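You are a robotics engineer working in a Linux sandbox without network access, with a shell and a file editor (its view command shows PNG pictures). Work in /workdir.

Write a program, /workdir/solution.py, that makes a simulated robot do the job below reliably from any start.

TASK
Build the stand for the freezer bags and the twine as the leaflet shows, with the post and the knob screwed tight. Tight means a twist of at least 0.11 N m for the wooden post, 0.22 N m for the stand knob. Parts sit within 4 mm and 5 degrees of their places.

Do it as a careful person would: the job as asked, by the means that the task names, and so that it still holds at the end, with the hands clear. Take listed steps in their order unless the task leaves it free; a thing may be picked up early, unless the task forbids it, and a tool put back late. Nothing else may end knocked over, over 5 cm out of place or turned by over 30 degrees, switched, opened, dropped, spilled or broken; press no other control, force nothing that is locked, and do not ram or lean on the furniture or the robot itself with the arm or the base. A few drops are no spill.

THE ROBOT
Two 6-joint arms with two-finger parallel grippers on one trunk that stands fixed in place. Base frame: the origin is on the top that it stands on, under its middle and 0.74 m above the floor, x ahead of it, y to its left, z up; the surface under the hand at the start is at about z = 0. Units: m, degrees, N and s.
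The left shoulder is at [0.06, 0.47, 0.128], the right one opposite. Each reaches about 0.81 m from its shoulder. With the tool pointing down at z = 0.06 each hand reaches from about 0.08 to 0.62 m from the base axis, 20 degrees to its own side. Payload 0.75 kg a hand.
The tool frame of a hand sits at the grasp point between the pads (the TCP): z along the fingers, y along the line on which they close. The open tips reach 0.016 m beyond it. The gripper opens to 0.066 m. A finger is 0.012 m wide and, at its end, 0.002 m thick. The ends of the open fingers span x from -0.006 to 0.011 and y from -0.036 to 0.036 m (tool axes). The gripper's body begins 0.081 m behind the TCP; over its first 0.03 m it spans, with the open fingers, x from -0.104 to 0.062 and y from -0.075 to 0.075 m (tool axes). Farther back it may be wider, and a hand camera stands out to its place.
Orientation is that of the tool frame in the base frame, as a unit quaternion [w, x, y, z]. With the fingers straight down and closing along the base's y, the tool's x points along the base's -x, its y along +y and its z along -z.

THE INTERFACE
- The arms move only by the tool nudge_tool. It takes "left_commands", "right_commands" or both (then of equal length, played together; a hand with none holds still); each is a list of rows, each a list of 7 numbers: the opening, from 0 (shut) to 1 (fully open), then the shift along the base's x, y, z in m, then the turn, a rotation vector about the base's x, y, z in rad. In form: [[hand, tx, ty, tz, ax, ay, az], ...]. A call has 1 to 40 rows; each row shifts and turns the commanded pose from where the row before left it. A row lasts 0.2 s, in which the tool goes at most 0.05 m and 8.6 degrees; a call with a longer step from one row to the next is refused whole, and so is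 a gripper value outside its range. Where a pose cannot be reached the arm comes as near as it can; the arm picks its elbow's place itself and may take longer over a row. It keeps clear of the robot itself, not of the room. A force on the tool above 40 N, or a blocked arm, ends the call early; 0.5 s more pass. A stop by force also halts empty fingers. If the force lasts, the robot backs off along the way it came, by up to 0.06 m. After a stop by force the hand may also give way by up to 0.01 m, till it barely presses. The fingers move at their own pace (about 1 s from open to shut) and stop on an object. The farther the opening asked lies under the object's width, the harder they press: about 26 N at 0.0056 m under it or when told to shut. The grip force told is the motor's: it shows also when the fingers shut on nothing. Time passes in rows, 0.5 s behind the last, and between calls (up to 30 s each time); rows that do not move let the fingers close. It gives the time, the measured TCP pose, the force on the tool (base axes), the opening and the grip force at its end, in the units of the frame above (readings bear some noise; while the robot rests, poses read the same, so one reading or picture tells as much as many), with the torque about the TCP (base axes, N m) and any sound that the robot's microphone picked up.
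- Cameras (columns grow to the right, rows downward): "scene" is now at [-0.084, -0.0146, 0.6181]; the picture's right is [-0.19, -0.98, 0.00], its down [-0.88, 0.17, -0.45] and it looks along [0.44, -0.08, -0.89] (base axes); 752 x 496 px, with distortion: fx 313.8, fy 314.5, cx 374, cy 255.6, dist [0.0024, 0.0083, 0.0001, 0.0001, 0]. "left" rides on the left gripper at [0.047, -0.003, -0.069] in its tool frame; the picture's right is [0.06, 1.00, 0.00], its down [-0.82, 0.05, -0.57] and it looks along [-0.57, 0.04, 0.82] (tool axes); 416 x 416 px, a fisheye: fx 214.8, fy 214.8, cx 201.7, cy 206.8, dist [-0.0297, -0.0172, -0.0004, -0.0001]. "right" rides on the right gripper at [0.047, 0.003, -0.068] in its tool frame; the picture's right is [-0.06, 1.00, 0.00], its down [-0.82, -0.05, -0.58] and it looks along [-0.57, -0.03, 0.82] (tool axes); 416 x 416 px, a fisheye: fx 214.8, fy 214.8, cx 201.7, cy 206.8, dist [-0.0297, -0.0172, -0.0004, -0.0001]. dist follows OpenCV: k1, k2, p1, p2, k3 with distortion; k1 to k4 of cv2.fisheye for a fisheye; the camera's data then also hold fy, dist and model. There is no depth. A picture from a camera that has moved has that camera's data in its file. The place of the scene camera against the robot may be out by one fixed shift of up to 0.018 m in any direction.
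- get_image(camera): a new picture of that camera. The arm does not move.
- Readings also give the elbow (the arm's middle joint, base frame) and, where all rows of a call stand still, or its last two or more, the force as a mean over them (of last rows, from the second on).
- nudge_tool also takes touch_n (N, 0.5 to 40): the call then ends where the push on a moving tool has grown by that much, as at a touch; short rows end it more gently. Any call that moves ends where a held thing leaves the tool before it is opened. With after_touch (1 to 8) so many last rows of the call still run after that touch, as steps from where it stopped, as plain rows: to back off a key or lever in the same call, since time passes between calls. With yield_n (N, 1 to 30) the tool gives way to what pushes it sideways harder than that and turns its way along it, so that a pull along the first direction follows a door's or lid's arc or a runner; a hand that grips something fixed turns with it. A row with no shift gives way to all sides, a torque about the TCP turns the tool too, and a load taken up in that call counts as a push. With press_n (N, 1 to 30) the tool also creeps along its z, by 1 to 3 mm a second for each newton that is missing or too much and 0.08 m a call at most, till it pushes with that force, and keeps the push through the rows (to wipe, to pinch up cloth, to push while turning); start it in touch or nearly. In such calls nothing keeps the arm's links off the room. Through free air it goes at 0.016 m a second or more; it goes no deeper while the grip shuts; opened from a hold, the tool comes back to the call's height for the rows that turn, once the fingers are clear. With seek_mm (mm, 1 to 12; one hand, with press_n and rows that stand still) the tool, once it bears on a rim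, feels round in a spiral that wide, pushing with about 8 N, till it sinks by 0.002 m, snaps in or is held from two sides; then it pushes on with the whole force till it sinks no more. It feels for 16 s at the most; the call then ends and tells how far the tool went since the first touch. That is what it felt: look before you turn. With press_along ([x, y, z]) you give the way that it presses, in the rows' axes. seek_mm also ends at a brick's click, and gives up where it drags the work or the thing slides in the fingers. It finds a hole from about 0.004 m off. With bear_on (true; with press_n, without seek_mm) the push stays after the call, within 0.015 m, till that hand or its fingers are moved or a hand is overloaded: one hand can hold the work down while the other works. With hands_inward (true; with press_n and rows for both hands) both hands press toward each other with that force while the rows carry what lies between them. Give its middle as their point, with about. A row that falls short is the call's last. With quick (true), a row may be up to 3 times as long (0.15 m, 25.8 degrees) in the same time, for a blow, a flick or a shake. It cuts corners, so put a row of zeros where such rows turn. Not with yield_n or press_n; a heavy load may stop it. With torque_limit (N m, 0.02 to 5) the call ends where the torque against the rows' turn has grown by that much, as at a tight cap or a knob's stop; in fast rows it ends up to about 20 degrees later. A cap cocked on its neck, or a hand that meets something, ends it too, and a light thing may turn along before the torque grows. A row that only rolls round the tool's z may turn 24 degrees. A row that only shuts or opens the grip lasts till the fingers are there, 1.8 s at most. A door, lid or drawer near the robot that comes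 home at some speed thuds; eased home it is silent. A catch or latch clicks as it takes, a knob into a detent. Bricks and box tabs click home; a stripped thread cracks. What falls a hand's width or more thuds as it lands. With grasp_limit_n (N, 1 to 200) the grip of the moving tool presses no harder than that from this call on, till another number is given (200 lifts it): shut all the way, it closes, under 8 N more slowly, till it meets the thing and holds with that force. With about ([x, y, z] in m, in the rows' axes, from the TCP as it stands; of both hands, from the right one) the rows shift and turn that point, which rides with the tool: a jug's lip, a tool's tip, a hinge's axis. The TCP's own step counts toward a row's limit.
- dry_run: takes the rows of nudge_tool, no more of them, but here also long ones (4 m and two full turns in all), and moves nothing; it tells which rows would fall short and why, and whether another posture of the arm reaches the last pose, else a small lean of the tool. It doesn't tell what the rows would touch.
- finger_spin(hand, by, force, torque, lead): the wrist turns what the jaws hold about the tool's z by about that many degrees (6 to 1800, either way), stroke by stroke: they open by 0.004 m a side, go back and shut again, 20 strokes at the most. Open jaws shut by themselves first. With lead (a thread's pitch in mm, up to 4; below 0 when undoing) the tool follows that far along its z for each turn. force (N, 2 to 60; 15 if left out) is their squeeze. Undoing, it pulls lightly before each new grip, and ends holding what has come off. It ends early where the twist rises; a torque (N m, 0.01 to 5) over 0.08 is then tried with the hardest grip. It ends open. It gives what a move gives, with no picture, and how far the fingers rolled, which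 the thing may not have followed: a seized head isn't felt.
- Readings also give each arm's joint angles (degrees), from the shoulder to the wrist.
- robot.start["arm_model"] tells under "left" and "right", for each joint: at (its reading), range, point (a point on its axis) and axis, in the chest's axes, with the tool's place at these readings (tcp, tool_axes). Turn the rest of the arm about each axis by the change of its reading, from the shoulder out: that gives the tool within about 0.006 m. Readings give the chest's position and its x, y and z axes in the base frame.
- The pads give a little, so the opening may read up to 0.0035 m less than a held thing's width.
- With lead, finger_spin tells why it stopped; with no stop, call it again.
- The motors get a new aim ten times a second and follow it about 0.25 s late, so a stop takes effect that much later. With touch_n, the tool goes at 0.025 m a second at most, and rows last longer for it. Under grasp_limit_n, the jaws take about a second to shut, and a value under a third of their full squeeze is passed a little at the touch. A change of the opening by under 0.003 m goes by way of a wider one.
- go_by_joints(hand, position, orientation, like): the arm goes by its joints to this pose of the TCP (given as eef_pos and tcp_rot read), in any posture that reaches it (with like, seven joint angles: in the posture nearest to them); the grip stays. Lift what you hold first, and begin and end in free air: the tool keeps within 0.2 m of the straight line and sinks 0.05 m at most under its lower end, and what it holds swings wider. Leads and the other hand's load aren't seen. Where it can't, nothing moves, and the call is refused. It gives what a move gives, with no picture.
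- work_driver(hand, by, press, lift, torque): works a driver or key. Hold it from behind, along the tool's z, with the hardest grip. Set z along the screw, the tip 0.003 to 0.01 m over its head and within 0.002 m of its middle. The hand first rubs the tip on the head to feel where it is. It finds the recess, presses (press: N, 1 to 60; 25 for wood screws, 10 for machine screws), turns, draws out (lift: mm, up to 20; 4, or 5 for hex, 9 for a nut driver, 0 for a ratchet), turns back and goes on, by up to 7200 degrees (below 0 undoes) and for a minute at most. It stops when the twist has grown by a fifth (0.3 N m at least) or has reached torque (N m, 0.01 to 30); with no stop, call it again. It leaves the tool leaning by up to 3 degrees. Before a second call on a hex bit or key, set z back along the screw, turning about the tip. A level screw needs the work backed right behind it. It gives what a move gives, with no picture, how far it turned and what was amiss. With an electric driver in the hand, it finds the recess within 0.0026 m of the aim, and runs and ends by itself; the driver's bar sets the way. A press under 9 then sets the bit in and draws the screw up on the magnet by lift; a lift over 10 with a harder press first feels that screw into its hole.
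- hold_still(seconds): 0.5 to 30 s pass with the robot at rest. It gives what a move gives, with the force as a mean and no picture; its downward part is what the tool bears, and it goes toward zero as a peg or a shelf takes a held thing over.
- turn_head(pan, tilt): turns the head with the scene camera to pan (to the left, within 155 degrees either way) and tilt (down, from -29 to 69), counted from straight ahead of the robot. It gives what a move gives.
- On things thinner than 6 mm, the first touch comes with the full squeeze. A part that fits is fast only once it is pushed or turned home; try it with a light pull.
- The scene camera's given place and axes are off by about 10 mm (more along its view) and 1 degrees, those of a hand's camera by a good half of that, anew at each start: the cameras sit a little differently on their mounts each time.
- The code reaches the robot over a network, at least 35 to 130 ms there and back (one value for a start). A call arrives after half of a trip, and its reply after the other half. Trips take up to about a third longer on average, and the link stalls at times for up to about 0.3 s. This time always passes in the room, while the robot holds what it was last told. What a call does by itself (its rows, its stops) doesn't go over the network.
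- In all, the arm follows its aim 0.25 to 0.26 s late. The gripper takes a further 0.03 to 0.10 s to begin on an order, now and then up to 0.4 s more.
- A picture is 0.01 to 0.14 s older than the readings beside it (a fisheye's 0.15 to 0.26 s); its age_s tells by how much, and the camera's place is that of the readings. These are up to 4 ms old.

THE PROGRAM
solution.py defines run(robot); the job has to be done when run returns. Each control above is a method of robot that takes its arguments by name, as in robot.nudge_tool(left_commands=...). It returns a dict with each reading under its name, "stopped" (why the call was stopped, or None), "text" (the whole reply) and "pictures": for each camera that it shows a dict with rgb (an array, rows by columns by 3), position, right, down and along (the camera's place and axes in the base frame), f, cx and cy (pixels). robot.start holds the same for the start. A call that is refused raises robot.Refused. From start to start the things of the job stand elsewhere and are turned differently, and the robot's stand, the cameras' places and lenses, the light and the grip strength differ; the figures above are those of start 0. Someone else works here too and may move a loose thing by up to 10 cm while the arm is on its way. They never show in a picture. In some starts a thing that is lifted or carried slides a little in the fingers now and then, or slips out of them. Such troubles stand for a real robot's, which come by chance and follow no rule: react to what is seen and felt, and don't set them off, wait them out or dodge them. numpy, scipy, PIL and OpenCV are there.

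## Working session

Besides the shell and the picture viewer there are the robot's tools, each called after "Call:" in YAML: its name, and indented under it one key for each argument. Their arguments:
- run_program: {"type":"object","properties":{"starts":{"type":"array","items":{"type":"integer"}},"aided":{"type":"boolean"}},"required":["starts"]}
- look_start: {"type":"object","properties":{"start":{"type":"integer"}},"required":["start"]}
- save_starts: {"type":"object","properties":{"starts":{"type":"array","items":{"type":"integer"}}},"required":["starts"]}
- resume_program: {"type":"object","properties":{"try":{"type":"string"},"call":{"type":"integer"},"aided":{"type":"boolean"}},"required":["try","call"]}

Start 0 reads:
t: 0.0
left_eef_pos: [0.3134, 0.1633, 0.2846]
left_tcp_rot: [-0.004, 0.002, 1.0, 0.005]
left_force: [1.7, 0.5, 0.5]
left_wrist_torque: [-0.04, -0.01, 0.0]
left_grip_width: 0.066
left_gripper_force: 0.1
left_joint angles: [50.5, 9.7, 0.0, 66.7, 0.0, 104.5, 50.2]
left_elbow: [0.129, 0.3859, 0.414]
right_eef_pos: [0.3394, -0.0953, 0.2245]
right_tcp_rot: [-0.003, -0.003, 1.0, -0.006]
right_force: [0.0, 0.8, -0.8]
right_wrist_torque: [-0.01, 0.04, -0.01]
right_grip_width: 0.066
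right_gripper_force: 0.1
right_joint angles: [53.3, 23.3, 0.0, 58.2, -0.1, 99.3, 53.0]
right_elbow: [0.1642, -0.3309, 0.3801]
chest position: [-0.0001, -0.0001, 0.1281]
chest axes: [[1.0, 0.0004, 0.0], [-0.0004, 1.0, 0.0], [0.0, 0.0, 1.0]]
head pan, tilt: [-10.8, 63.4]
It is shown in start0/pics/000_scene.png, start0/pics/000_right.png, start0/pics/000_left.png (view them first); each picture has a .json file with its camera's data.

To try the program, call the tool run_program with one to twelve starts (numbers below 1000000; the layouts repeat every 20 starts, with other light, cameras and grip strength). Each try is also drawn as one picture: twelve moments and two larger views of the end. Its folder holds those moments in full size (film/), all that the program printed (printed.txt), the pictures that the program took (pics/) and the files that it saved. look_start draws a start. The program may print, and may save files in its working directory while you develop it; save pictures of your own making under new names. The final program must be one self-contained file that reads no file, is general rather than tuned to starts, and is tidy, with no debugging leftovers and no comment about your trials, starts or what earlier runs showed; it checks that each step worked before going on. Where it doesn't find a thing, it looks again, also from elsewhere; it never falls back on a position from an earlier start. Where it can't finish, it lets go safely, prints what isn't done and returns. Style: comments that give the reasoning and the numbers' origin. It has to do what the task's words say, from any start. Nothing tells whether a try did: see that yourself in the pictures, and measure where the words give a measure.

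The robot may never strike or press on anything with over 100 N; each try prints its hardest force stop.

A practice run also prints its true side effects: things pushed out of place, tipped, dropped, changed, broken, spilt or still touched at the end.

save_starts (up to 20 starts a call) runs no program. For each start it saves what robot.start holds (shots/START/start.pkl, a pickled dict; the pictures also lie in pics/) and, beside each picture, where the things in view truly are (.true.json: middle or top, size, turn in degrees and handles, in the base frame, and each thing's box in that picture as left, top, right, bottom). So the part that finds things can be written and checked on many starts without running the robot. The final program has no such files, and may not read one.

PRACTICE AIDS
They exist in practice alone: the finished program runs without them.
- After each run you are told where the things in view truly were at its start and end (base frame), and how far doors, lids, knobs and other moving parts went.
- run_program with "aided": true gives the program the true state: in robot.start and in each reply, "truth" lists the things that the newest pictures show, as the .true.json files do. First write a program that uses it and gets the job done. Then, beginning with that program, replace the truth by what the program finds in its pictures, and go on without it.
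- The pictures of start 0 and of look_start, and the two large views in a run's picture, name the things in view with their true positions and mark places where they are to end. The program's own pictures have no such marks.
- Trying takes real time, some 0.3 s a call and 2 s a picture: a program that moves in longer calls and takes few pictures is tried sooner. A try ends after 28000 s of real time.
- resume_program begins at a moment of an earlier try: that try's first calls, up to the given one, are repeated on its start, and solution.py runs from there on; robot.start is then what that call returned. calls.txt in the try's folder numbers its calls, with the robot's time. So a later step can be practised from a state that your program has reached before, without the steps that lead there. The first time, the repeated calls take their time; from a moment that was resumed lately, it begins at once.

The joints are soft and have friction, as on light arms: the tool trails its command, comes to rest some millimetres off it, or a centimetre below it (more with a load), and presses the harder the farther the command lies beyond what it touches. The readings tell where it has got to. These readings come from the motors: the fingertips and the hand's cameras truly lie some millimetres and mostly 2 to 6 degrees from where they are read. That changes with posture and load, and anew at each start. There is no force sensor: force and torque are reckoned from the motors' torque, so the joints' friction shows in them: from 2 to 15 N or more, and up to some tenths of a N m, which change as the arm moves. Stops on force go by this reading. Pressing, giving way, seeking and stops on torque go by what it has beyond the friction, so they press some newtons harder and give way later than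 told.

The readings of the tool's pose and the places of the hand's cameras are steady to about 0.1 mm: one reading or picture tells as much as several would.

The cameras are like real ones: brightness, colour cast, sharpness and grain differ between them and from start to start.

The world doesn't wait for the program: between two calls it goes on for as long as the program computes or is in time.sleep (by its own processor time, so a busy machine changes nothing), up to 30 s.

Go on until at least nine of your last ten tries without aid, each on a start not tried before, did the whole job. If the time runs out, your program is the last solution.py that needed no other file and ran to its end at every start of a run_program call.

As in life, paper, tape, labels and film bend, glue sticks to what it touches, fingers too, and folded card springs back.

```bash
cd /workdir; ls -laR . | head -50; cat start0/pics/*.json; nproc; free -g; python3 -V; pip list 2>/dev/null
```

```text
.:
total 16
drwxr-xr-x  4 agent agent 4096 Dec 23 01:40 .
drwxr-xr-x 22 root  root  4096 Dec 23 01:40 ..
drwxr-xr-x  2 agent agent 4096 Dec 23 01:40 pics
drwxr-xr-x  3 agent agent 4096 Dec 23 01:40 start0

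./pics:
total 8
drwxr-xr-x 2 agent agent 4096 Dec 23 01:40 .
drwxr-xr-x 4 agent agent 4096 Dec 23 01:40 ..

./start0:
total 12
drwxr-xr-x 3 agent agent 4096 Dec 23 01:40 .
drwxr-xr-x 4 agent agent 4096 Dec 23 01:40 ..
drwxr-xr-x 2 agent agent 4096 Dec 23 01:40 pics

./start0/pics:
total 984
drwxr-xr-x 2 agent agent   4096 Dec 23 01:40 .
drwxr-xr-x 3 agent agent   4096 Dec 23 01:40 ..
-rw-r--r-- 1 agent agent    277 Jan  1  1970 000_left.json
-rw-r--r-- 1 agent agent 250360 Jan  1  1970 000_left.png
-rw-r--r-- 1 agent agent    280 Jan  1  1970 000_right.json
-rw-r--r-- 1 agent agent 237371 Jan  1  1970 000_right.png
-rw-r--r-- 1 agent agent    276 Jan  1  1970 000_scene.json
-rw-r--r-- 1 agent agent 493447 Jan  1  1970 000_scene.png
{"position": [0.2668, 0.1596, 0.3529], "right": [-0.0552, 0.9985, 0.0109], "down": [0.8218, 0.0393, 0.5685], "along": [0.5672, 0.0403, -0.8226], "f": 214.8, "cx": 201.7, "cy": 206.8, "fy": 214.8, "dist": [-0.0297, -0.0172, -0.0004, -0.0001], "model": "fisheye", "age_s": 0.245}{"position": [0.2932, -0.0928, 0.2924], "right": [0.0567, 0.9983, -0.0134], "down": [0.8203, -0.0389, 0.5706], "along": [0.5691, -0.0433, -0.8211], "f": 214.8, "cx": 201.7, "cy": 206.8, "fy": 214.8, "dist": [-0.0297, -0.0172, -0.0004, -0.0001], "model": "fisheye", "age_s": 0.215}{"position": [-0.084, -0.0146, 0.6181], "right": [-0.1877, -0.9822, 0.0], "down": [-0.8784, 0.1679, -0.4475], "along": [0.4395, -0.084, -0.8943], "f": 313.8, "cx": 374.0, "cy": 255.6, "fy": 314.5, "dist": [0.0024, 0.0083, 0.0001, 0.0001, 0], "model": "radial", "age_s": 0.025}2
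               total        used        free      shared  buff/cache   available
Mem:               3           0           3           0           0           3
Swap:              0           0           0
Python 3.13.15
```

View /workdir/start0/pics/000_scene.png

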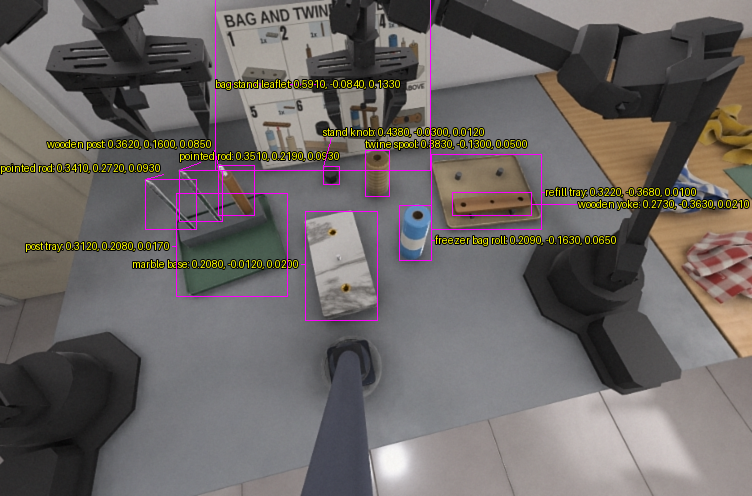

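View /workdir/start0/pics/000_right.png

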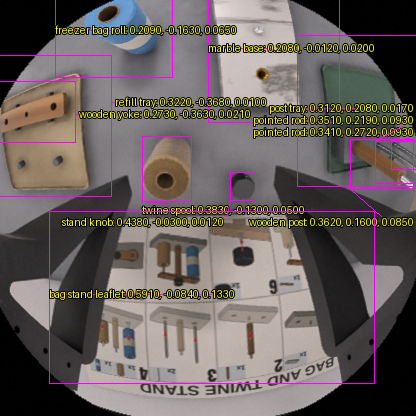

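View /workdir/start0/pics/000_left.png

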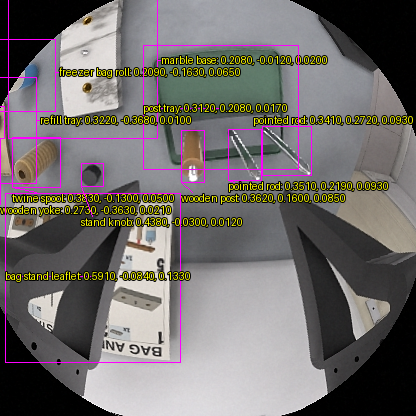

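Call:
save_starts:
  starts: [0,1,2,3,4,5,6,7,8,9,10,11,12,13,14,15,16,17,18,19]

```text
shots/0: start.pkl, pics/000_scene.true.json, pics/000_right.true.json, pics/000_left.true.json
shots/1: start.pkl, pics/000_scene.true.json, pics/000_right.true.json, pics/000_left.true.json
shots/2: start.pkl, pics/000_scene.true.json, pics/000_right.true.json, pics/000_left.true.json
shots/3: start.pkl, pics/000_scene.true.json, pics/000_right.true.json, pics/000_left.true.json
shots/4: start.pkl, pics/000_scene.true.json, pics/000_right.true.json, pics/000_left.true.json
shots/5: start.pkl, pics/000_scene.true.json, pics/000_right.true.json, pics/000_left.true.json
shots/6: start.pkl, pics/000_scene.true.json, pics/000_right.true.json, pics/000_left.true.json
shots/7: start.pkl, pics/000_scene.true.json, pics/000_right.true.json, pics/000_left.true.json
shots/8: start.pkl, pics/000_scene.true.json, pics/000_right.true.json, pics/000_left.true.json
shots/9: start.pkl, pics/000_scene.true.json, pics/000_right.true.json, pics/000_left.true.json
shots/10: start.pkl, pics/000_scene.true.json, pics/000_right.true.json, pics/000_left.true.json
shots/11: start.pkl, pics/000_scene.true.json, pics/000_right.true.json, pics/000_left.true.json
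shots/12: start.pkl, pics/000_scene.true.json, pics/000_right.true.json, pics/000_left.true.json
shots/13: start.pkl, pics/000_scene.true.json, pics/000_right.true.json, pics/000_left.true.json
shots/14: start.pkl, pics/000_scene.true.json, pics/000_right.true.json, pics/000_left.true.json
shots/15: start.pkl, pics/000_scene.true.json, pics/000_right.true.json, pics/000_left.true.json
shots/16: start.pkl, pics/000_scene.true.json, pics/000_right.true.json, pics/000_left.true.json
shots/17: start.pkl, pics/000_scene.true.json, pics/000_right.true.json, pics/000_left.true.json
shots/18: start.pkl, pics/000_scene.true.json, pics/000_right.true.json, pics/000_left.true.json
shots/19: start.pkl, pics/000_scene.true.json, pics/000_right.true.json, pics/000_left.true.json
```

```bash
cd /workdir; ls shots/0 shots/0/pics; cat shots/0/pics/000_scene.true.json; python3 -c "
import pickle,numpy as np
s=pickle.load(open('shots/0/start.pkl','rb'))
for k,v in s.items():
    if k=='pictures':
        for c,p in v.items(): print(c,{a:(b if a!='rgb' else b.shape) for a,b in p.items()})
    else: print(k,':',v)
import cv2,scipy;print(cv2.__version__,scipy.__version__,np.__version__)
"; python3 -c "import matplotlib; print(matplotlib.__version__)"; python3 -c "import torch"; which gcc g++ cc
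```

```text
shots/0:
pics
start.pkl

shots/0/pics:
000_left.json
000_left.png
000_left.true.json
000_right.json
000_right.png
000_right.true.json
000_scene.json
000_scene.png
000_scene.true.json
{"time_s": 0.0, "things": [{"name": "marble base", "centre": [0.208, -0.012, 0.02], "size": [0.216, 0.104, 0.04], "yaw": -177.0, "tilt": 0, "foot_top_z": [0.0, 0.04], "box": [305, 211, 377, 320]}, {"name": "pointed rod", "centre": [0.341, 0.272, 0.093], "size": [0.01, 0.01, 0.177], "yaw": -80.0, "tilt": 0, "foot_top_z": [0.004, 0.181], "box": [145, 179, 196, 229]}, {"name": "pointed rod", "centre": [0.351, 0.219, 0.093], "size": [0.01, 0.01, 0.177], "yaw": -80.0, "tilt": 0, "foot_top_z": [0.004, 0.181], "box": [179, 170, 222, 221]}, {"name": "freezer bag roll", "centre": [0.209, -0.163, 0.065], "size": [0.046, 0.046, 0.13], "yaw": -21.0, "tilt": 0, "foot_top_z": [0.0, 0.13], "box": [399, 205, 431, 260]}, {"name": "twine spool", "centre": [0.383, -0.13, 0.05], "size": [0.05, 0.05, 0.1], "yaw": -17.0, "tilt": 0, "foot_top_z": [0.0, 0.1], "box": [365, 150, 389, 196]}, {"name": "wooden yoke", "centre": [0.273, -0.363, 0.021], "size": [0.168, 0.036, 0.01], "yaw": -96.0, "tilt": 0, "foot_top_z": [0.016, 0.026], "box": [452, 192, 531, 215]}, {"name": "wooden post", "centre": [0.362, 0.16, 0.085], "size": [0.024, 0.024, 0.162], "yaw": 100.0, "tilt": 0, "foot_top_z": [0.004, 0.166], "box": [218, 165, 254, 215]}, {"name": "stand knob", "centre": [0.438, -0.03, 0.012], "size": [0.036, 0.036, 0.024], "yaw": 102.0, "tilt": 0, "foot_top_z": [0.0, 0.024], "box": [323, 166, 339, 184]}, {"name": "post tray", "centre": [0.312, 0.208, 0.017], "size": [0.2, 0.19, 0.034], "yaw": -80.0, "tilt": 0, "foot_top_z": [0.0, 0.034], "box": [176, 193, 287, 296]}, {"name": "bag stand leaflet", "centre": [0.591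, -0.084, 0.133], "size": [0.42, 0.193, 0.265], "yaw": -91.0, "tilt": 0, "foot_top_z": [0.0, 0.265], "box": [215, -1, 430, 170]}, {"name": "refill tray", "centre": [0.322, -0.368, 0.01], "size": [0.21, 0.19, 0.02], "yaw": -96.0, "tilt": 0, "foot_top_z": [0.0, 0.02], "box": [431, 154, 541, 229]}]}stopped : None
text : t: 0.0
left_eef_pos: [0.3134, 0.1633, 0.2846]
left_tcp_rot: [-0.004, 0.002, 1.0, 0.005]
left_force: [1.7, 0.5, 0.5]
left_wrist_torque: [-0.04, -0.01, 0.0]
left_grip_width: 0.066
left_gripper_force: 0.1
left_joint angles: [50.5, 9.7, 0.0, 66.7, 0.0, 104.5, 50.2]
left_elbow: [0.129, 0.3859, 0.414]
right_eef_pos: [0.3394, -0.0953, 0.2245]
right_tcp_rot: [-0.003, -0.003, 1.0, -0.006]
right_force: [0.0, 0.8, -0.8]
right_wrist_torque: [-0.01, 0.04, -0.01]
right_grip_width: 0.066
right_gripper_force: 0.1
right_joint angles: [53.3, 23.3, 0.0, 58.2, -0.1, 99.3, 53.0]
right_elbow: [0.1642, -0.3309, 0.3801]
chest position: [-0.0001, -0.0001, 0.1281]
chest axes: [[1.0, 0.0004, 0.0], [-0.0004, 1.0, 0.0], [0.0, 0.0, 1.0]]
head pan, tilt: [-10.8, 63.4]
t : 0.0
left_eef_pos : [0.3134, 0.1633, 0.2846]
left_tcp_rot : [-0.004, 0.002, 1.0, 0.005]
left_force : [1.7, 0.5, 0.5]
left_wrist_torque : [-0.04, -0.01, 0.0]
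left_grip_width : 0.066
left_gripper_force : 0.1
left_joint angles : [50.5, 9.7, 0.0, 66.7, 0.0, 104.5, 50.2]
left_elbow : [0.129, 0.3859, 0.414]
right_eef_pos : [0.3394, -0.0953, 0.2245]
right_tcp_rot : [-0.003, -0.003, 1.0, -0.006]
right_force : [0.0, 0.8, -0.8]
right_wrist_torque : [-0.01, 0.04, -0.01]
right_grip_width : 0.066
right_gripper_force : 0.1
right_joint angles : [53.3, 23.3, 0.0, 58.2, -0.1, 99.3, 53.0]
right_elbow : [0.1642, -0.3309, 0.3801]
chest position : [-0.0001, -0.0001, 0.1281]
chest axes : [[1.0, 0.0004, 0.0], [-0.0004, 1.0, 0.0], [0.0, 0.0, 1.0]]
head pan, tilt : [-10.8, 63.4]
scene {'position': array([-0.084 , -0.0146,  0.6181]), 'right': array([-0.1877, -0.9822,  0.    ]), 'down': array([-0.8784,  0.1679, -0.4475]), 'along': array([ 0.4395, -0.084 , -0.8943]), 'f': 313.8, 'cx': 374.0, 'cy': 255.6, 'fy': 314.5, 'dist': array([0.0024, 0.0083, 0.0001, 0.0001, 0.    ]), 'model': 'radial', 'age_s': 0.025, 'rgb': (496, 752, 3)}
right {'position': array([ 0.2932, -0.0928,  0.2924]), 'right': array([ 0.0567,  0.9983, -0.0134]), 'down': array([ 0.8203, -0.0389,  0.5706]), 'along': array([ 0.5691, -0.0433, -0.8211]), 'f': 214.8, 'cx': 201.7, 'cy': 206.8, 'fy': 214.8, 'dist': array([-0.0297, -0.0172, -0.0004, -0.0001]), 'model': 'fisheye', 'age_s': 0.215, 'rgb': (416, 416, 3)}
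left {'position': array([0.2668, 0.1596, 0.3529]), 'right': array([-0.0552,  0.9985,  0.0109]), 'down': array([0.8218, 0.0393, 0.5685]), 'along': array([ 0.5672,  0.0403, -0.8226]), 'f': 214.8, 'cx': 201.7, 'cy': 206.8, 'fy': 214.8, 'dist': array([-0.0297, -0.0172, -0.0004, -0.0001]), 'model': 'fisheye', 'age_s': 0.245, 'rgb': (416, 416, 3)}
arm_model : {'left': {'at': [50.46, 9.72, 0.0, 66.67, 0.03, 104.47, 50.19], 'range': [[-175.0, 175.0], [-104.0, 70.0], [0.0, 0.0], [2.0, 178.0], [-175.0, 175.0], [-105.0, 126.0], [-175.0, 175.0]], 'point': [[0.06, 0.47, -0.048], [0.06, 0.47, 0.0], [0.06, 0.47, 0.0], [0.1296, 0.3857, 0.2857], [0.2534, 0.2358, 0.3327], [0.3153, 0.1608, 0.3562], [0.3142, 0.162, 0.2515]], 'axis': [[0.0, 0.0, -1.0], [0.7711, 0.6367, 0.0], [0.0, 0.0, 0.0], [0.7711, 0.6367, 0.0], [-0.6188, 0.7495, -0.2352], [0.7712, 0.6366, -0.0006], [0.0101, -0.0113, 0.9999]], 'slides': [False, False, False, False, False, False, False], 'tcp': [0.3133, 0.1631, 0.1565], 'tool_axes': [[-0.9999, 0.0039, 0.0093], [0.004, 0.9999, 0.0113], [-0.0093, 0.0113, -0.9999]]}, 'right': {'at': [53.32, 23.3, 0.0, 58.24, -0.07, 99.29, 53.03], 'range': [[-175.0, 175.0], [-104.0, 70.0], [0.0, 0.0], [2.0, 178.0], [-175.0, 175.0], [-105.0, 126.0], [-175.0, 175.0]], 'point': [[0.06, -0.47, -0.048], [0.06, -0.47, 0.0], [0.06, -0.47, 0.0], [0.1635, -0.331, 0.252], [0.2817, -0.1723, 0.2815], [0.3408, -0.093, 0.2962], [0.34, -0.0943, 0.1915]], 'axis': [[0.0, 0.0, 1.0], [-0.802, 0.5974, 0.0], [0.0, 0.0, 0.0], [-0.802, 0.5974, 0.0], [0.5909, 0.7932, 0.1472], [-0.8019, 0.5975, -0.0012], [-0.0076, -0.0123, -0.9999]], 'slides': [False, False, False, False, False, False, False], 'tcp': [0.3394, -0.0955, 0.0965], 'tool_axes': [[-1.0, -0.004, 0.0069], [-0.0041, 0.9999, -0.0122], [-0.0068, -0.0123, -0.9999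]]}}
4.12.0 1.16.1 2.3.5Traceback (most recent call last):
  File "<string>", line 1, in <module>
    import matplotlib; print(matplotlib.__version__)
    ^^^^^^^^^^^^^^^^^
ModuleNotFoundError: No module named 'matplotlib'
Traceback (most recent call last):
  File "<string>", line 1, in <module>
    import torch
ModuleNotFoundError: No module named 'torch'
which: no gcc in (/usr/local/sbin:/usr/local/bin:/usr/sbin:/usr/bin:/sbin:/bin)
which: no g++ in (/usr/local/sbin:/usr/local/bin:/usr/sbin:/usr/bin:/sbin:/bin)
which: no cc in (/usr/local/sbin:/usr/local/bin:/usr/sbin:/usr/bin:/sbin:/bin)
```

```bash
cd /workdir; mkdir -p v; python3 -c "
import cv2,numpy as np
for k in range(0,20,4):
    ims=[cv2.imread(f'shots/{i}/pics/000_scene.png') for i in range(k,k+4)]
    print([i.shape for i in ims])
    ims=[cv2.resize(i,(940,620),interpolation=cv2.INTER_CUBIC) for i in ims]
    cv2.imwrite(f'v/m{k}.png',np.vstack([np.hstack(ims[:2]),np.hstack(ims[2:])]))
"
```

```text
[(496, 752, 3), (496, 752, 3), (496, 752, 3), (496, 752, 3)]
[(496, 752, 3), (496, 752, 3), (496, 752, 3), (496, 752, 3)]
[(496, 752, 3), (496, 752, 3), (496, 752, 3), (496, 752, 3)]
[(496, 752, 3), (496, 752, 3), (496, 752, 3), (496, 752, 3)]
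[(496, 752, 3), (496, 752, 3), (496, 752, 3), (496, 752, 3)]
```

View /workdir/v/m0.png

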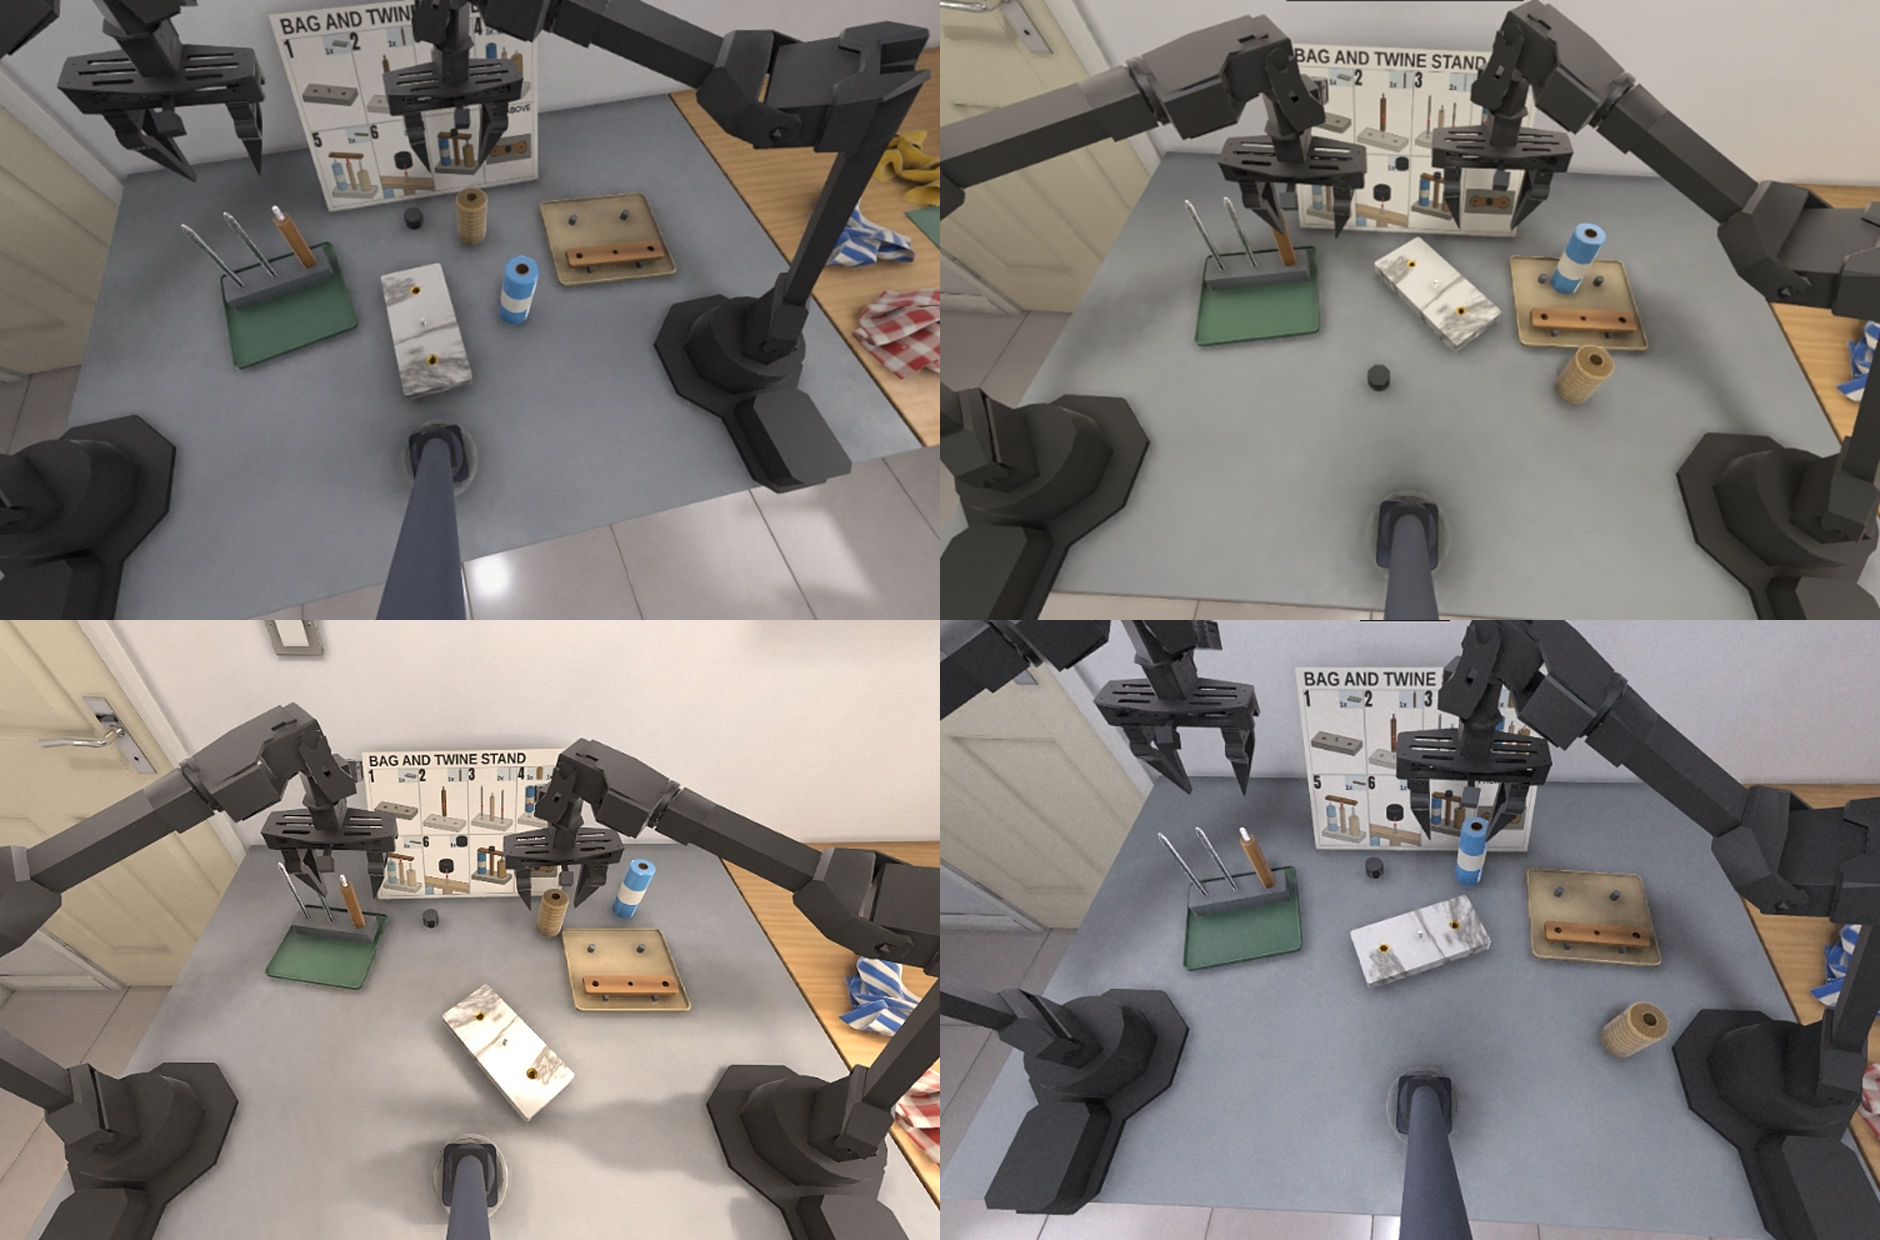

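View /workdir/v/m4.png

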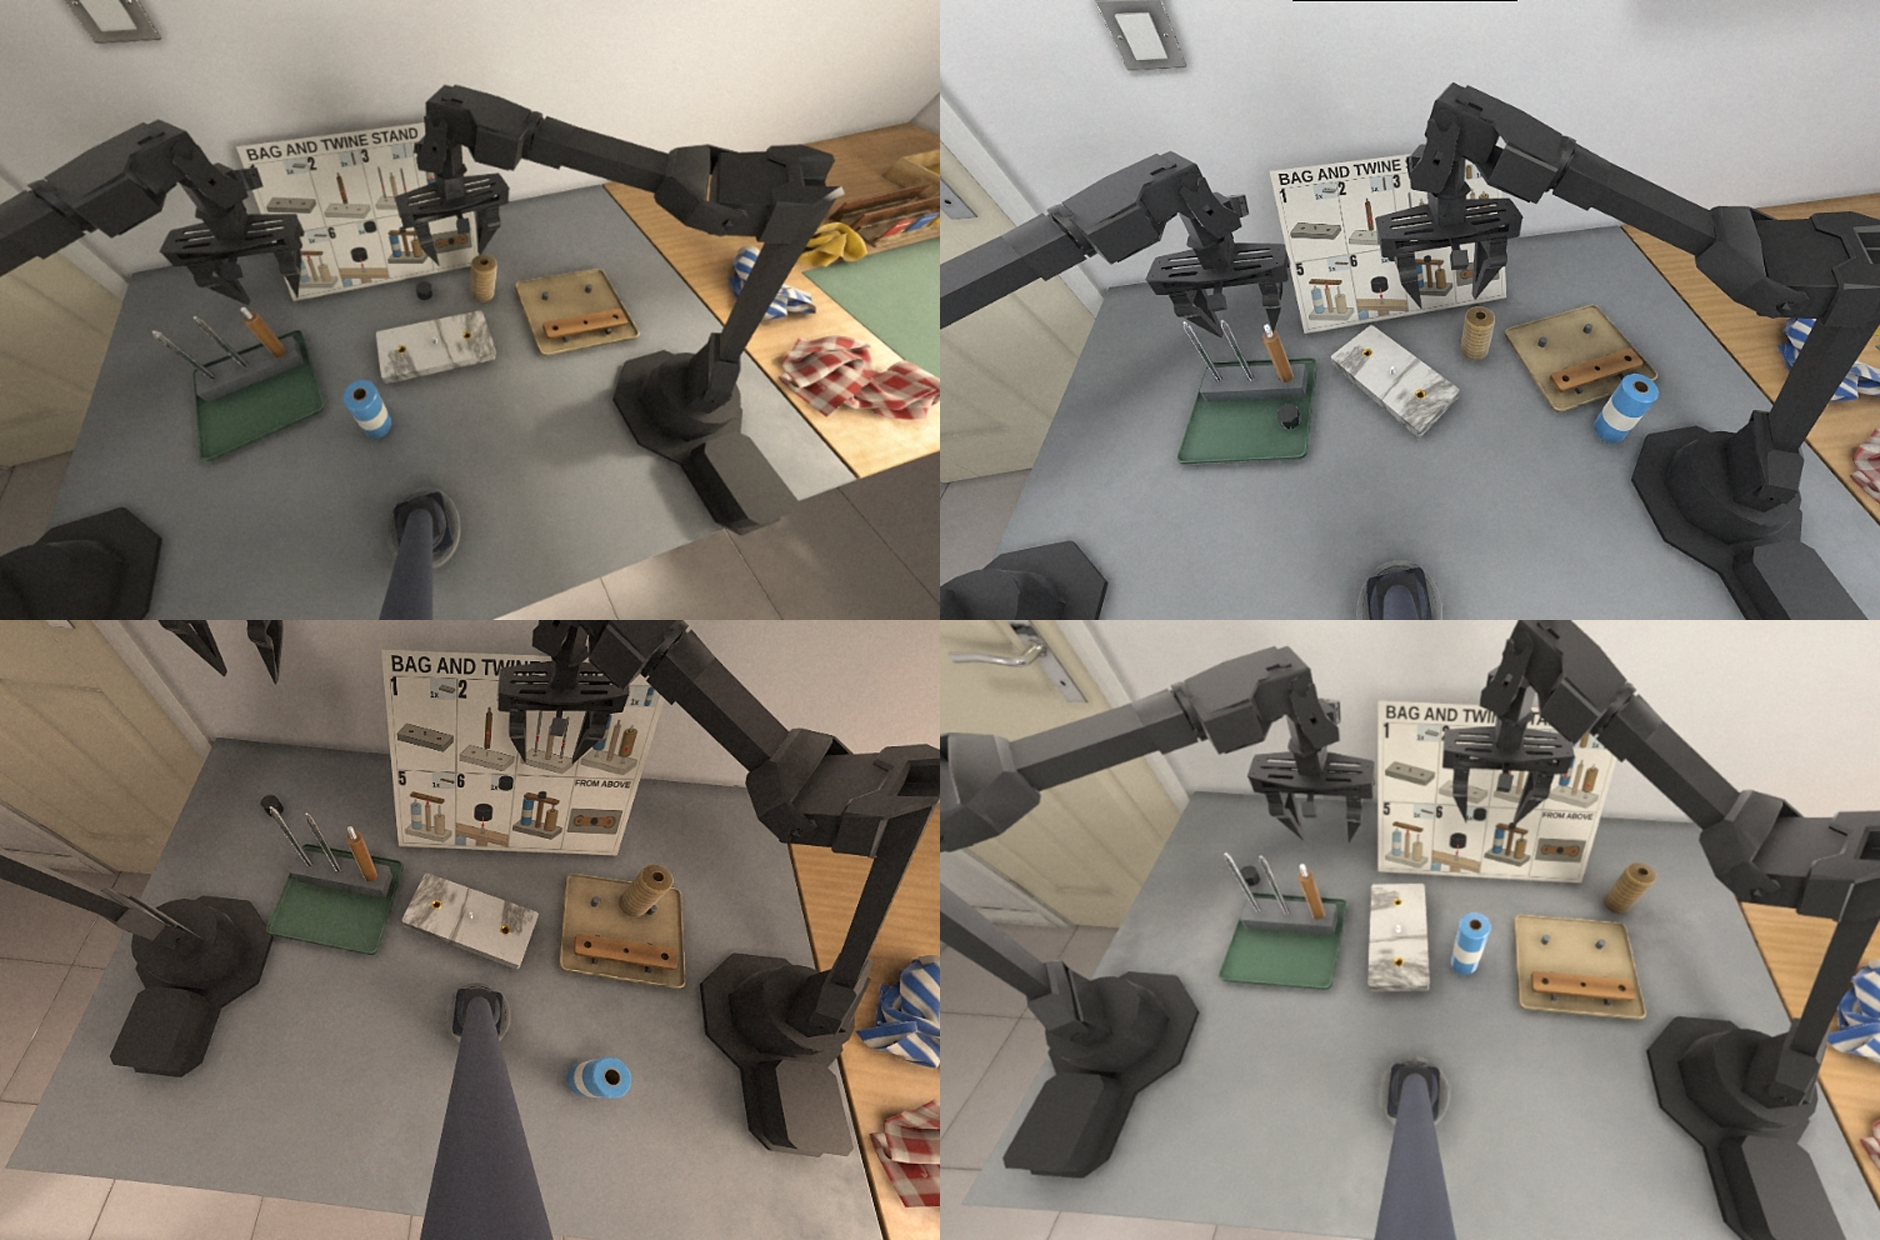

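```bash
cd /workdir; python3 -c "
import json,pickle
for i in range(20):
    T={}
    for c in ['scene','left','right']:
        for t in json.load(open(f'shots/{i}/pics/000_{c}.true.json'))['things']:
            T[(t['name'],tuple(t['centre']))]=t
    s=pickle.load(open(f'shots/{i}/start.pkl','rb'))
    print(i,s['head pan, tilt'],s['pictures']['scene']['position'],s['chest position'])
    print('   ','; '.join(f\"{k[0].split()[-1] if 'tray' not in k[0] else k[0]} {t['centre'][0]:.2f},{t['centre'][1]:.2f} {t['yaw']:.0f}\" for k,t in T.items()))
    if i==0: S={}
    for k,t in T.items(): S.setdefault(k[0],set()).add((tuple(t['size']),tuple(t['foot_top_z']),t['tilt']))
for k,v in S.items(): print(k,v)
"
```

```text
0 [-10.8, 63.4] [-0.084  -0.0146  0.6181] [-0.0001, -0.0001, 0.1281]
    base 0.21,-0.01 -177; rod 0.34,0.27 -80; rod 0.35,0.22 -80; roll 0.21,-0.16 -21; spool 0.38,-0.13 -17; yoke 0.27,-0.36 -96; post 0.36,0.16 100; knob 0.44,-0.03 102; post tray 0.31,0.21 -80; leaflet 0.59,-0.08 -91; refill tray 0.32,-0.37 -96
1 [2.8, 56.8] [-0.0718  0.0042  0.6277] [0.0001, 0.0001, 0.128]
    base 0.39,-0.03 -138; rod 0.40,0.34 -78; rod 0.41,0.29 -78; roll 0.42,-0.26 -129; spool 0.22,-0.24 8; yoke 0.34,-0.27 -89; post 0.42,0.23 102; knob 0.22,0.06 -177; post tray 0.37,0.28 -78; refill tray 0.39,-0.27 -89; leaflet 0.63,0.03 -89
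2 [1.1, 53.4] [-0.0665  0.0018  0.633 ] [-0.0, -0.0, 0.1278]
    base 0.19,-0.06 39; rod 0.46,0.34 -99; rod 0.45,0.29 -99; roll 0.51,-0.34 -100; spool 0.46,-0.17 -24; yoke 0.30,-0.29 -90; post 0.44,0.23 81; knob 0.48,0.09 -170; refill tray 0.35,-0.29 -90; post tray 0.41,0.29 -99; leaflet 0.64,0.01 -88
3 [1.8, 59.1] [-0.0754  0.0027  0.6242] [0.0002, -0.0001, 0.1279]
    base 0.27,0.01 -67; rod 0.34,0.40 -76; rod 0.35,0.35 -76; roll 0.42,-0.07 -156; spool 0.11,-0.29 -11; yoke 0.28,-0.28 -93; post 0.37,0.29 104; knob 0.42,0.10 61; post tray 0.31,0.33 -76; leaflet 0.57,0.02 -89; refill tray 0.33,-0.29 -93
4 [-16.2, 54.3] [-0.0715 -0.0256  0.6317] [0.0002, -0.0001, 0.128]
    base 0.30,-0.09 -92; rod 0.34,0.31 -80; rod 0.34,0.26 -80; roll 0.18,0.05 -14; spool 0.40,-0.22 -145; yoke 0.26,-0.39 -95; post 0.35,0.20 100; knob 0.44,-0.10 -145; post tray 0.31,0.24 -80; leaflet 0.59,-0.03 -92; refill tray 0.31,-0.39 -95
5 [-10.3, 48.5] [-0.0613 -0.0181  0.6415] [0.0, -0.0001, 0.1282]
    base 0.34,-0.04 -143; rod 0.38,0.25 -98; rod 0.37,0.20 -98; roll 0.18,-0.38 141; spool 0.38,-0.20 31; yoke 0.28,-0.40 -81; post 0.36,0.14 82; knob 0.29,0.14 127; post tray 0.33,0.20 -98; leaflet 0.58,-0.10 -87; refill tray 0.33,-0.39 -81
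6 [6.2, 68.8] [-0.0925  0.0073  0.6113] [0.0, -0.0, 0.128]
    base 0.17,0.03 75; rod 0.24,0.33 -95; rod 0.23,0.27 -95; roll -0.07,-0.17 -53; spool 0.24,-0.26 -8; yoke 0.14,-0.24 -93; post 0.23,0.21 85; knob 0.37,0.45 179; leaflet 0.42,-0.02 -86; refill tray 0.19,-0.24 -93; post tray 0.19,0.27 -95
7 [5.0, 59.7] [-0.0767  0.0072  0.6233] [0.0002, 0.0001, 0.1281]
    base 0.28,0.05 -174; rod 0.29,0.31 -90; rod 0.29,0.26 -90; roll 0.23,-0.07 22; spool 0.39,-0.38 43; yoke 0.20,-0.27 -91; post 0.29,0.20 90; knob 0.39,0.36 -20; post tray 0.26,0.26 -90; leaflet 0.53,-0.10 -89; refill tray 0.25,-0.27 -91
8 [-1.3, 59.6] [-0.0761 -0.0019  0.6236] [0.0001, -0.0, 0.128]
    base 0.20,0.04 -59; rod 0.34,0.36 -90; rod 0.34,0.31 -90; roll 0.36,-0.38 -29; spool 0.42,-0.07 -98; yoke 0.27,-0.23 -86; post 0.34,0.25 90; knob 0.44,0.28 -13; refill tray 0.32,-0.23 -86; post tray 0.30,0.30 -90; leaflet 0.59,-0.01 -91
9 [-4.3, 61.0] [-0.0787 -0.0061  0.6214] [-0.0001, 0.0001, 0.1279]
    base 0.29,-0.06 -93; rod 0.40,0.28 -116; rod 0.38,0.23 -116; roll 0.44,-0.48 118; spool 0.39,-0.16 4; yoke 0.27,-0.37 -90; post 0.35,0.17 64; knob 0.20,-0.02 -81; post tray 0.34,0.24 -116; leaflet 0.57,-0.13 -94; refill tray 0.32,-0.37 -90
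10 [-0.5, 60.2] [-0.077  -0.0008  0.6227] [0.0001, -0.0002, 0.128]
    base 0.16,0.02 80; rod 0.39,0.38 -85; rod 0.40,0.33 -85; roll 0.18,-0.16 -168; spool 0.28,-0.44 -81; yoke 0.26,-0.24 -90; post 0.40,0.27 95; knob 0.20,0.29 -87; leaflet 0.55,-0.03 -99; refill tray 0.30,-0.24 -90; post tray 0.36,0.32 -85
11 [-1.1, 55.0] [-0.0689 -0.0018  0.6305] [-0.0001, -0.0, 0.1279]Traceback (most recent call last):
  File "<string>", line 10, in <module>
    print('   ','; '.join(f"{k[0].split()[-1] if 'tray' not in k[0] else k[0]} {t['centre'][0]:.2f},{t['centre'][1]:.2f} {t['yaw']:.0f}" for k,t in T.items()))
                ~~~~~~~~~^^^^^^^^^^^^^^^^^^^^^^^^^^^^^^^^^^^^^^^^^^^^^^^^^^^^^^^^^^^^^^^^^^^^^^^^^^^^^^^^^^^^^^^^^^^^^^^^^^^^^^^^^^^^^^^^^^^^^^^^^^^^^^^^^^^^^
  File "<string>", line 10, in <genexpr>
    print('   ','; '.join(f"{k[0].split()[-1] if 'tray' not in k[0] else k[0]} {t['centre'][0]:.2f},{t['centre'][1]:.2f} {t['yaw']:.0f}" for k,t in T.items()))
                                                                                                                          ~^^^^^^^
KeyError: 'yaw'
```

```bash
cd /workdir; python3 -c "
import json,pickle
S={}
for i in range(20):
    T={}
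    for c in ['scene','left','right']:
        for t in json.load(open(f'shots/{i}/pics/000_{c}.true.json'))['things']:
            if 'yaw' not in t: print(i,t); continue
            T[(t['name'],tuple(t['centre']))]=t
    s=pickle.load(open(f'shots/{i}/start.pkl','rb'))
    if i>10:
      print(i,'   ','; '.join(f\"{k[0].split()[-1] if 'tray' not in k[0] else k[0]} {t['centre'][0]:.2f},{t['centre'][1]:.2f} {t['yaw']:.0f}\" for k,t in T.items()))
    for k,t in T.items(): S.setdefault(k[0],set()).add((tuple(t['size']),tuple(t['foot_top_z']),t['tilt']))
for k,v in S.items(): print(k,v)
for i in range(20):
    s=pickle.load(open(f'shots/{i}/start.pkl','rb'))
    print(i,[(p['f'],p['cx'],p['cy']) for p in s['pictures'].values()], s['pictures']['left']['dist'], s['left_eef_pos'], s['right_eef_pos'])
"
```

```text
11 {'name': 'blue dish cloth', 'centre': [0.24, -0.698, 0.019], 'corners': [[0.148, -0.76, 0.012], [0.198, -0.808, 0.002], [0.338, -0.732, 0.001], [0.203, -0.607, 0.001]], 'top_z': 0.069, 'own_corners': [[0.335, -0.759, 0.004], [0.288, -0.667, 0.002], [0.203, -0.607, 0.001], [0.198, -0.808, 0.002]], 'lies_open': 0.26, 'box': [700, 256, 768, 348]}
11 {'name': 'blue dish cloth', 'centre': [0.24, -0.698, 0.019], 'corners': [[0.148, -0.76, 0.012], [0.198, -0.808, 0.002], [0.338, -0.732, 0.001], [0.203, -0.607, 0.001]], 'top_z': 0.069, 'own_corners': [[0.335, -0.759, 0.004], [0.288, -0.667, 0.002], [0.203, -0.607, 0.001], [0.198, -0.808, 0.002]], 'lies_open': 0.26}
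11 {'name': 'blue dish cloth', 'centre': [0.24, -0.698, 0.019], 'corners': [[0.148, -0.76, 0.012], [0.198, -0.808, 0.002], [0.338, -0.732, 0.001], [0.203, -0.607, 0.001]], 'top_z': 0.069, 'own_corners': [[0.335, -0.759, 0.004], [0.288, -0.667, 0.002], [0.203, -0.607, 0.001], [0.198, -0.808, 0.002]], 'lies_open': 0.26, 'box': [-17, -5, 105, 135]}
11     base 0.21,0.06 133; rod 0.38,0.38 -105; rod 0.36,0.33 -105; roll 0.45,-0.24 -134; spool 0.16,-0.18 127; yoke 0.26,-0.24 -90; post 0.35,0.27 75; knob 0.43,0.04 53; post tray 0.32,0.34 -105; refill tray 0.30,-0.24 -90
12     base 0.22,0.04 15; rod 0.40,0.30 -126; rod 0.36,0.26 -126; roll 0.39,0.07 23; spool 0.38,-0.16 -38; yoke 0.27,-0.34 -72; post 0.33,0.21 54; knob 0.25,0.26 157; post tray 0.33,0.28 -126; leaflet 0.59,0.06 -89; refill tray 0.32,-0.32 -72
13     base 0.26,0.01 53; rod 0.30,0.31 -92; rod 0.29,0.26 -92; roll 0.37,-0.16 -16; spool 0.38,-0.27 98; yoke 0.20,-0.29 -90; post 0.29,0.20 88; knob 0.39,0.27 101; post tray 0.25,0.26 -92; leaflet 0.52,0.01 -93; refill tray 0.26,-0.29 -90
14 {'name': 'blue dish cloth', 'centre': [0.24, -0.698, 0.019], 'corners': [[0.148, -0.76, 0.012], [0.198, -0.808, 0.002], [0.338, -0.732, 0.001], [0.203, -0.607, 0.001]], 'top_z': 0.069, 'own_corners': [[0.335, -0.759, 0.004], [0.288, -0.667, 0.002], [0.203, -0.607, 0.001], [0.198, -0.808, 0.002]], 'lies_open': 0.26, 'box': [737, 246, 766, 319]}
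14 {'name': 'blue dish cloth', 'centre': [0.24, -0.698, 0.019], 'corners': [[0.148, -0.76, 0.012], [0.198, -0.808, 0.002], [0.338, -0.732, 0.001], [0.203, -0.607, 0.001]], 'top_z': 0.069, 'own_corners': [[0.335, -0.759, 0.004], [0.288, -0.667, 0.002], [0.203, -0.607, 0.001], [0.198, -0.808, 0.002]], 'lies_open': 0.26}
14 {'name': 'blue dish cloth', 'centre': [0.24, -0.698, 0.019], 'corners': [[0.148, -0.76, 0.012], [0.198, -0.808, 0.002], [0.338, -0.732, 0.001], [0.203, -0.607, 0.001]], 'top_z': 0.069, 'own_corners': [[0.335, -0.759, 0.004], [0.288, -0.667, 0.002], [0.203, -0.607, 0.001], [0.198, -0.808, 0.002]], 'lies_open': 0.26, 'box': [-16, -8, 115, 133]}
14     base 0.20,0.06 -29; rod 0.34,0.42 -68; rod 0.36,0.37 -68; roll 0.17,-0.32 -155; spool 0.38,-0.02 12; yoke 0.29,-0.19 -94; post 0.38,0.32 112; knob 0.40,0.07 -69; post tray 0.32,0.35 -68; refill tray 0.34,-0.20 -94
15     base 0.27,-0.07 -133; rod 0.29,0.25 -92; rod 0.29,0.20 -92; roll 0.09,-0.30 -113; spool 0.39,-0.40 96; yoke 0.20,-0.34 -90; post 0.29,0.14 88; knob 0.39,0.19 96; post tray 0.25,0.19 -92; leaflet 0.53,-0.05 -90; refill tray 0.26,-0.34 -90
16     base 0.23,-0.02 -144; rod 0.32,0.29 -86; rod 0.33,0.24 -86; roll 0.28,-0.20 -102; spool 0.37,-0.23 -39; yoke 0.21,-0.29 -84; post 0.33,0.18 94; knob 0.33,0.40 -45; leaflet 0.53,-0.11 -92; post tray 0.29,0.23 -86; refill tray 0.26,-0.28 -84
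17     base 0.29,0.04 27; rod 0.35,0.36 -85; rod 0.35,0.31 -85; roll 0.38,-0.38 72; spool 0.16,-0.13 14; yoke 0.27,-0.21 -87; post 0.36,0.25 95; knob 0.18,0.22 106; post tray 0.32,0.30 -85; leaflet 0.57,0.10 -97; refill tray 0.32,-0.20 -87
18     base 0.32,-0.07 -80; rod 0.38,0.26 -80; rod 0.39,0.21 -80; roll 0.43,-0.41 82; spool 0.15,-0.13 137; yoke 0.27,-0.36 -96; post 0.40,0.15 100; knob 0.15,-0.02 -176; post tray 0.35,0.20 -80; leaflet 0.58,-0.16 -86; refill tray 0.32,-0.37 -96
19     base 0.22,-0.00 -159; rod 0.30,0.28 -77; rod 0.31,0.23 -77; roll 0.28,-0.15 59; spool 0.13,-0.19 -3; yoke 0.21,-0.31 -93; post 0.33,0.17 103; knob 0.28,0.39 89; leaflet 0.51,-0.02 -91; post tray 0.28,0.22 -77; refill tray 0.26,-0.31 -93
marble base {((0.216, 0.104, 0.04), (0.0, 0.04), 0)}
pointed rod {((0.01, 0.01, 0.177), (0.004, 0.181), 0)}
freezer bag roll {((0.046, 0.046, 0.13), (0.004, 0.134), 0), ((0.046, 0.046, 0.13), (0.005, 0.135), 1), ((0.046, 0.046, 0.13), (0.0, 0.13), 0)}
twine spool {((0.05, 0.05, 0.1), (0.0, 0.1), 0), ((0.05, 0.05, 0.1), (0.004, 0.104), 0)}
wooden yoke {((0.168, 0.036, 0.01), (0.016, 0.026), 0)}
wooden post {((0.024, 0.024, 0.162), (0.004, 0.166), 0)}
stand knob {((0.036, 0.036, 0.024), (0.0, 0.024), 0), ((0.036, 0.036, 0.024), (0.004, 0.028), 0)}
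post tray {((0.2, 0.19, 0.034), (0.0, 0.034), 0)}
bag stand leaflet {((0.42, 0.193, 0.265), (0.0, 0.265), 0)}
refill tray {((0.21, 0.19, 0.02), (0.0, 0.02), 0)}
0 [(313.8, 374.0, 255.6), (214.8, 201.7, 206.8), (214.8, 201.7, 206.8)] [-0.0297 -0.0172 -0.0004 -0.0001] [0.3134, 0.1633, 0.2846] [0.3394, -0.0953, 0.2245]
1 [(339.1, 374.0, 255.6), (214.8, 201.7, 206.8), (214.8, 201.7, 206.8)] [-0.0297 -0.0172 -0.0004 -0.0001] [0.3201, 0.148, 0.2258] [0.3464, -0.0652, 0.224]
2 [(303.5, 374.0, 255.6), (214.8, 201.7, 206.8), (214.8, 201.7, 206.8)] [-0.0297 -0.0172 -0.0004 -0.0001] [0.3119, 0.1659, 0.2689] [0.3323, -0.1191, 0.2253]
3 [(321.5, 374.0, 255.6), (214.8, 201.7, 206.8), (214.8, 201.7, 206.8)] [-0.0297 -0.0172 -0.0004 -0.0001] [0.3255, 0.2625, 0.2856] [0.2865, -0.0374, 0.2649]
4 [(288.1, 374.0, 255.6), (214.8, 201.7, 206.8), (214.8, 201.7, 206.8)] [-0.0297 -0.0172 -0.0004 -0.0001] [0.3271, 0.1303, 0.2251] [0.3233, -0.1394, 0.2251]
5 [(336.9, 374.0, 255.6), (214.8, 201.7, 206.8), (214.8, 201.7, 206.8)] [-0.0297 -0.0172 -0.0004 -0.0001] [0.3204, 0.1472, 0.2251] [0.2709, -0.0994, 0.2798]
6 [(306.2, 374.0, 255.6), (214.8, 201.7, 206.8), (214.8, 201.7, 206.8)] [-0.0297 -0.0172 -0.0004 -0.0001] [0.3563, 0.3394, 0.3008] [0.3471, -0.0619, 0.2239]
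7 [(305.0, 374.0, 255.6), (214.8, 201.7, 206.8), (214.8, 201.7, 206.8)] [-0.0297 -0.0172 -0.0004 -0.0001] [0.3147, 0.1594, 0.2255] [0.3443, -0.0785, 0.2528]
8 [(308.7, 374.0, 255.6), (214.8, 201.7, 206.8), (214.8, 201.7, 206.8)] [-0.0297 -0.0172 -0.0004 -0.0001] [0.2901, 0.3017, 0.3225] [0.2886, -0.0199, 0.2239]
9 [(307.5, 374.0, 255.6), (214.8, 201.7, 206.8), (214.8, 201.7, 206.8)] [-0.0297 -0.0172 -0.0004 -0.0001] [0.3517, 0.2248, 0.2253] [0.3427, -0.0819, 0.2241]
10 [(293.9, 374.0, 255.6), (214.8, 201.7, 206.8), (214.8, 201.7, 206.8)] [-0.0297 -0.0172 -0.0004 -0.0001] [0.3101, 0.1691, 0.2525] [0.335, -0.1108, 0.2496]
11 [(369.9, 374.0, 255.6), (214.8, 201.7, 206.8), (214.8, 201.7, 206.8)] [-0.0297 -0.0172 -0.0004 -0.0001] [0.3791, 0.4455, 0.2759] [0.3959, -0.4702, 0.2037]
12 [(401.3, 374.0, 255.6), (214.8, 201.7, 206.8), (214.8, 201.7, 206.8)] [-0.0297 -0.0172 -0.0004 -0.0001] [0.4373, 0.4124, 0.2256] [0.288, -0.0246, 0.2242]
13 [(336.2, 374.0, 255.6), (214.8, 201.7, 206.8), (214.8, 201.7, 206.8)] [-0.0297 -0.0172 -0.0004 -0.0001] [0.3568, 0.2157, 0.2253] [0.3395, -0.0938, 0.2249]
14 [(391.9, 374.0, 255.6), (214.8, 201.7, 206.8), (214.8, 201.7, 206.8)] [-0.0297 -0.0172 -0.0004 -0.0001] [0.3197, 0.4398, 0.3459] [0.3956, -0.4692, 0.2033]
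15 [(367.4, 374.0, 255.6), (214.8, 201.7, 206.8), (214.8, 201.7, 206.8)] [-0.0297 -0.0172 -0.0004 -0.0001] [0.3423, 0.0839, 0.2241] [0.3185, -0.1505, 0.2249]
16 [(287.2, 374.0, 255.6), (214.8, 201.7, 206.8), (214.8, 201.7, 206.8)] [-0.0297 -0.0172 -0.0004 -0.0001] [0.3169, 0.1563, 0.2669] [0.3347, -0.1122, 0.2504]
17 [(349.9, 374.0, 255.6), (214.8, 201.7, 206.8), (214.8, 201.7, 206.8)] [-0.0297 -0.0172 -0.0004 -0.0001] [0.3771, 0.2864, 0.2256] [0.2893, -0.0024, 0.2234]
18 [(386.9, 374.0, 255.6), (214.8, 201.7, 206.8), (214.8, 201.7, 206.8)] [-0.0297 -0.0172 -0.0004 -0.0001] [0.3571, 0.2154, 0.2254] [0.3367, -0.1055, 0.2245]
19 [(333.1, 374.0, 255.6), (214.8, 201.7, 206.8), (214.8, 201.7, 206.8)] [-0.0297 -0.0172 -0.0004 -0.0001] [0.2957, 0.1942, 0.263] [0.3493, -0.0483, 0.2236]
```

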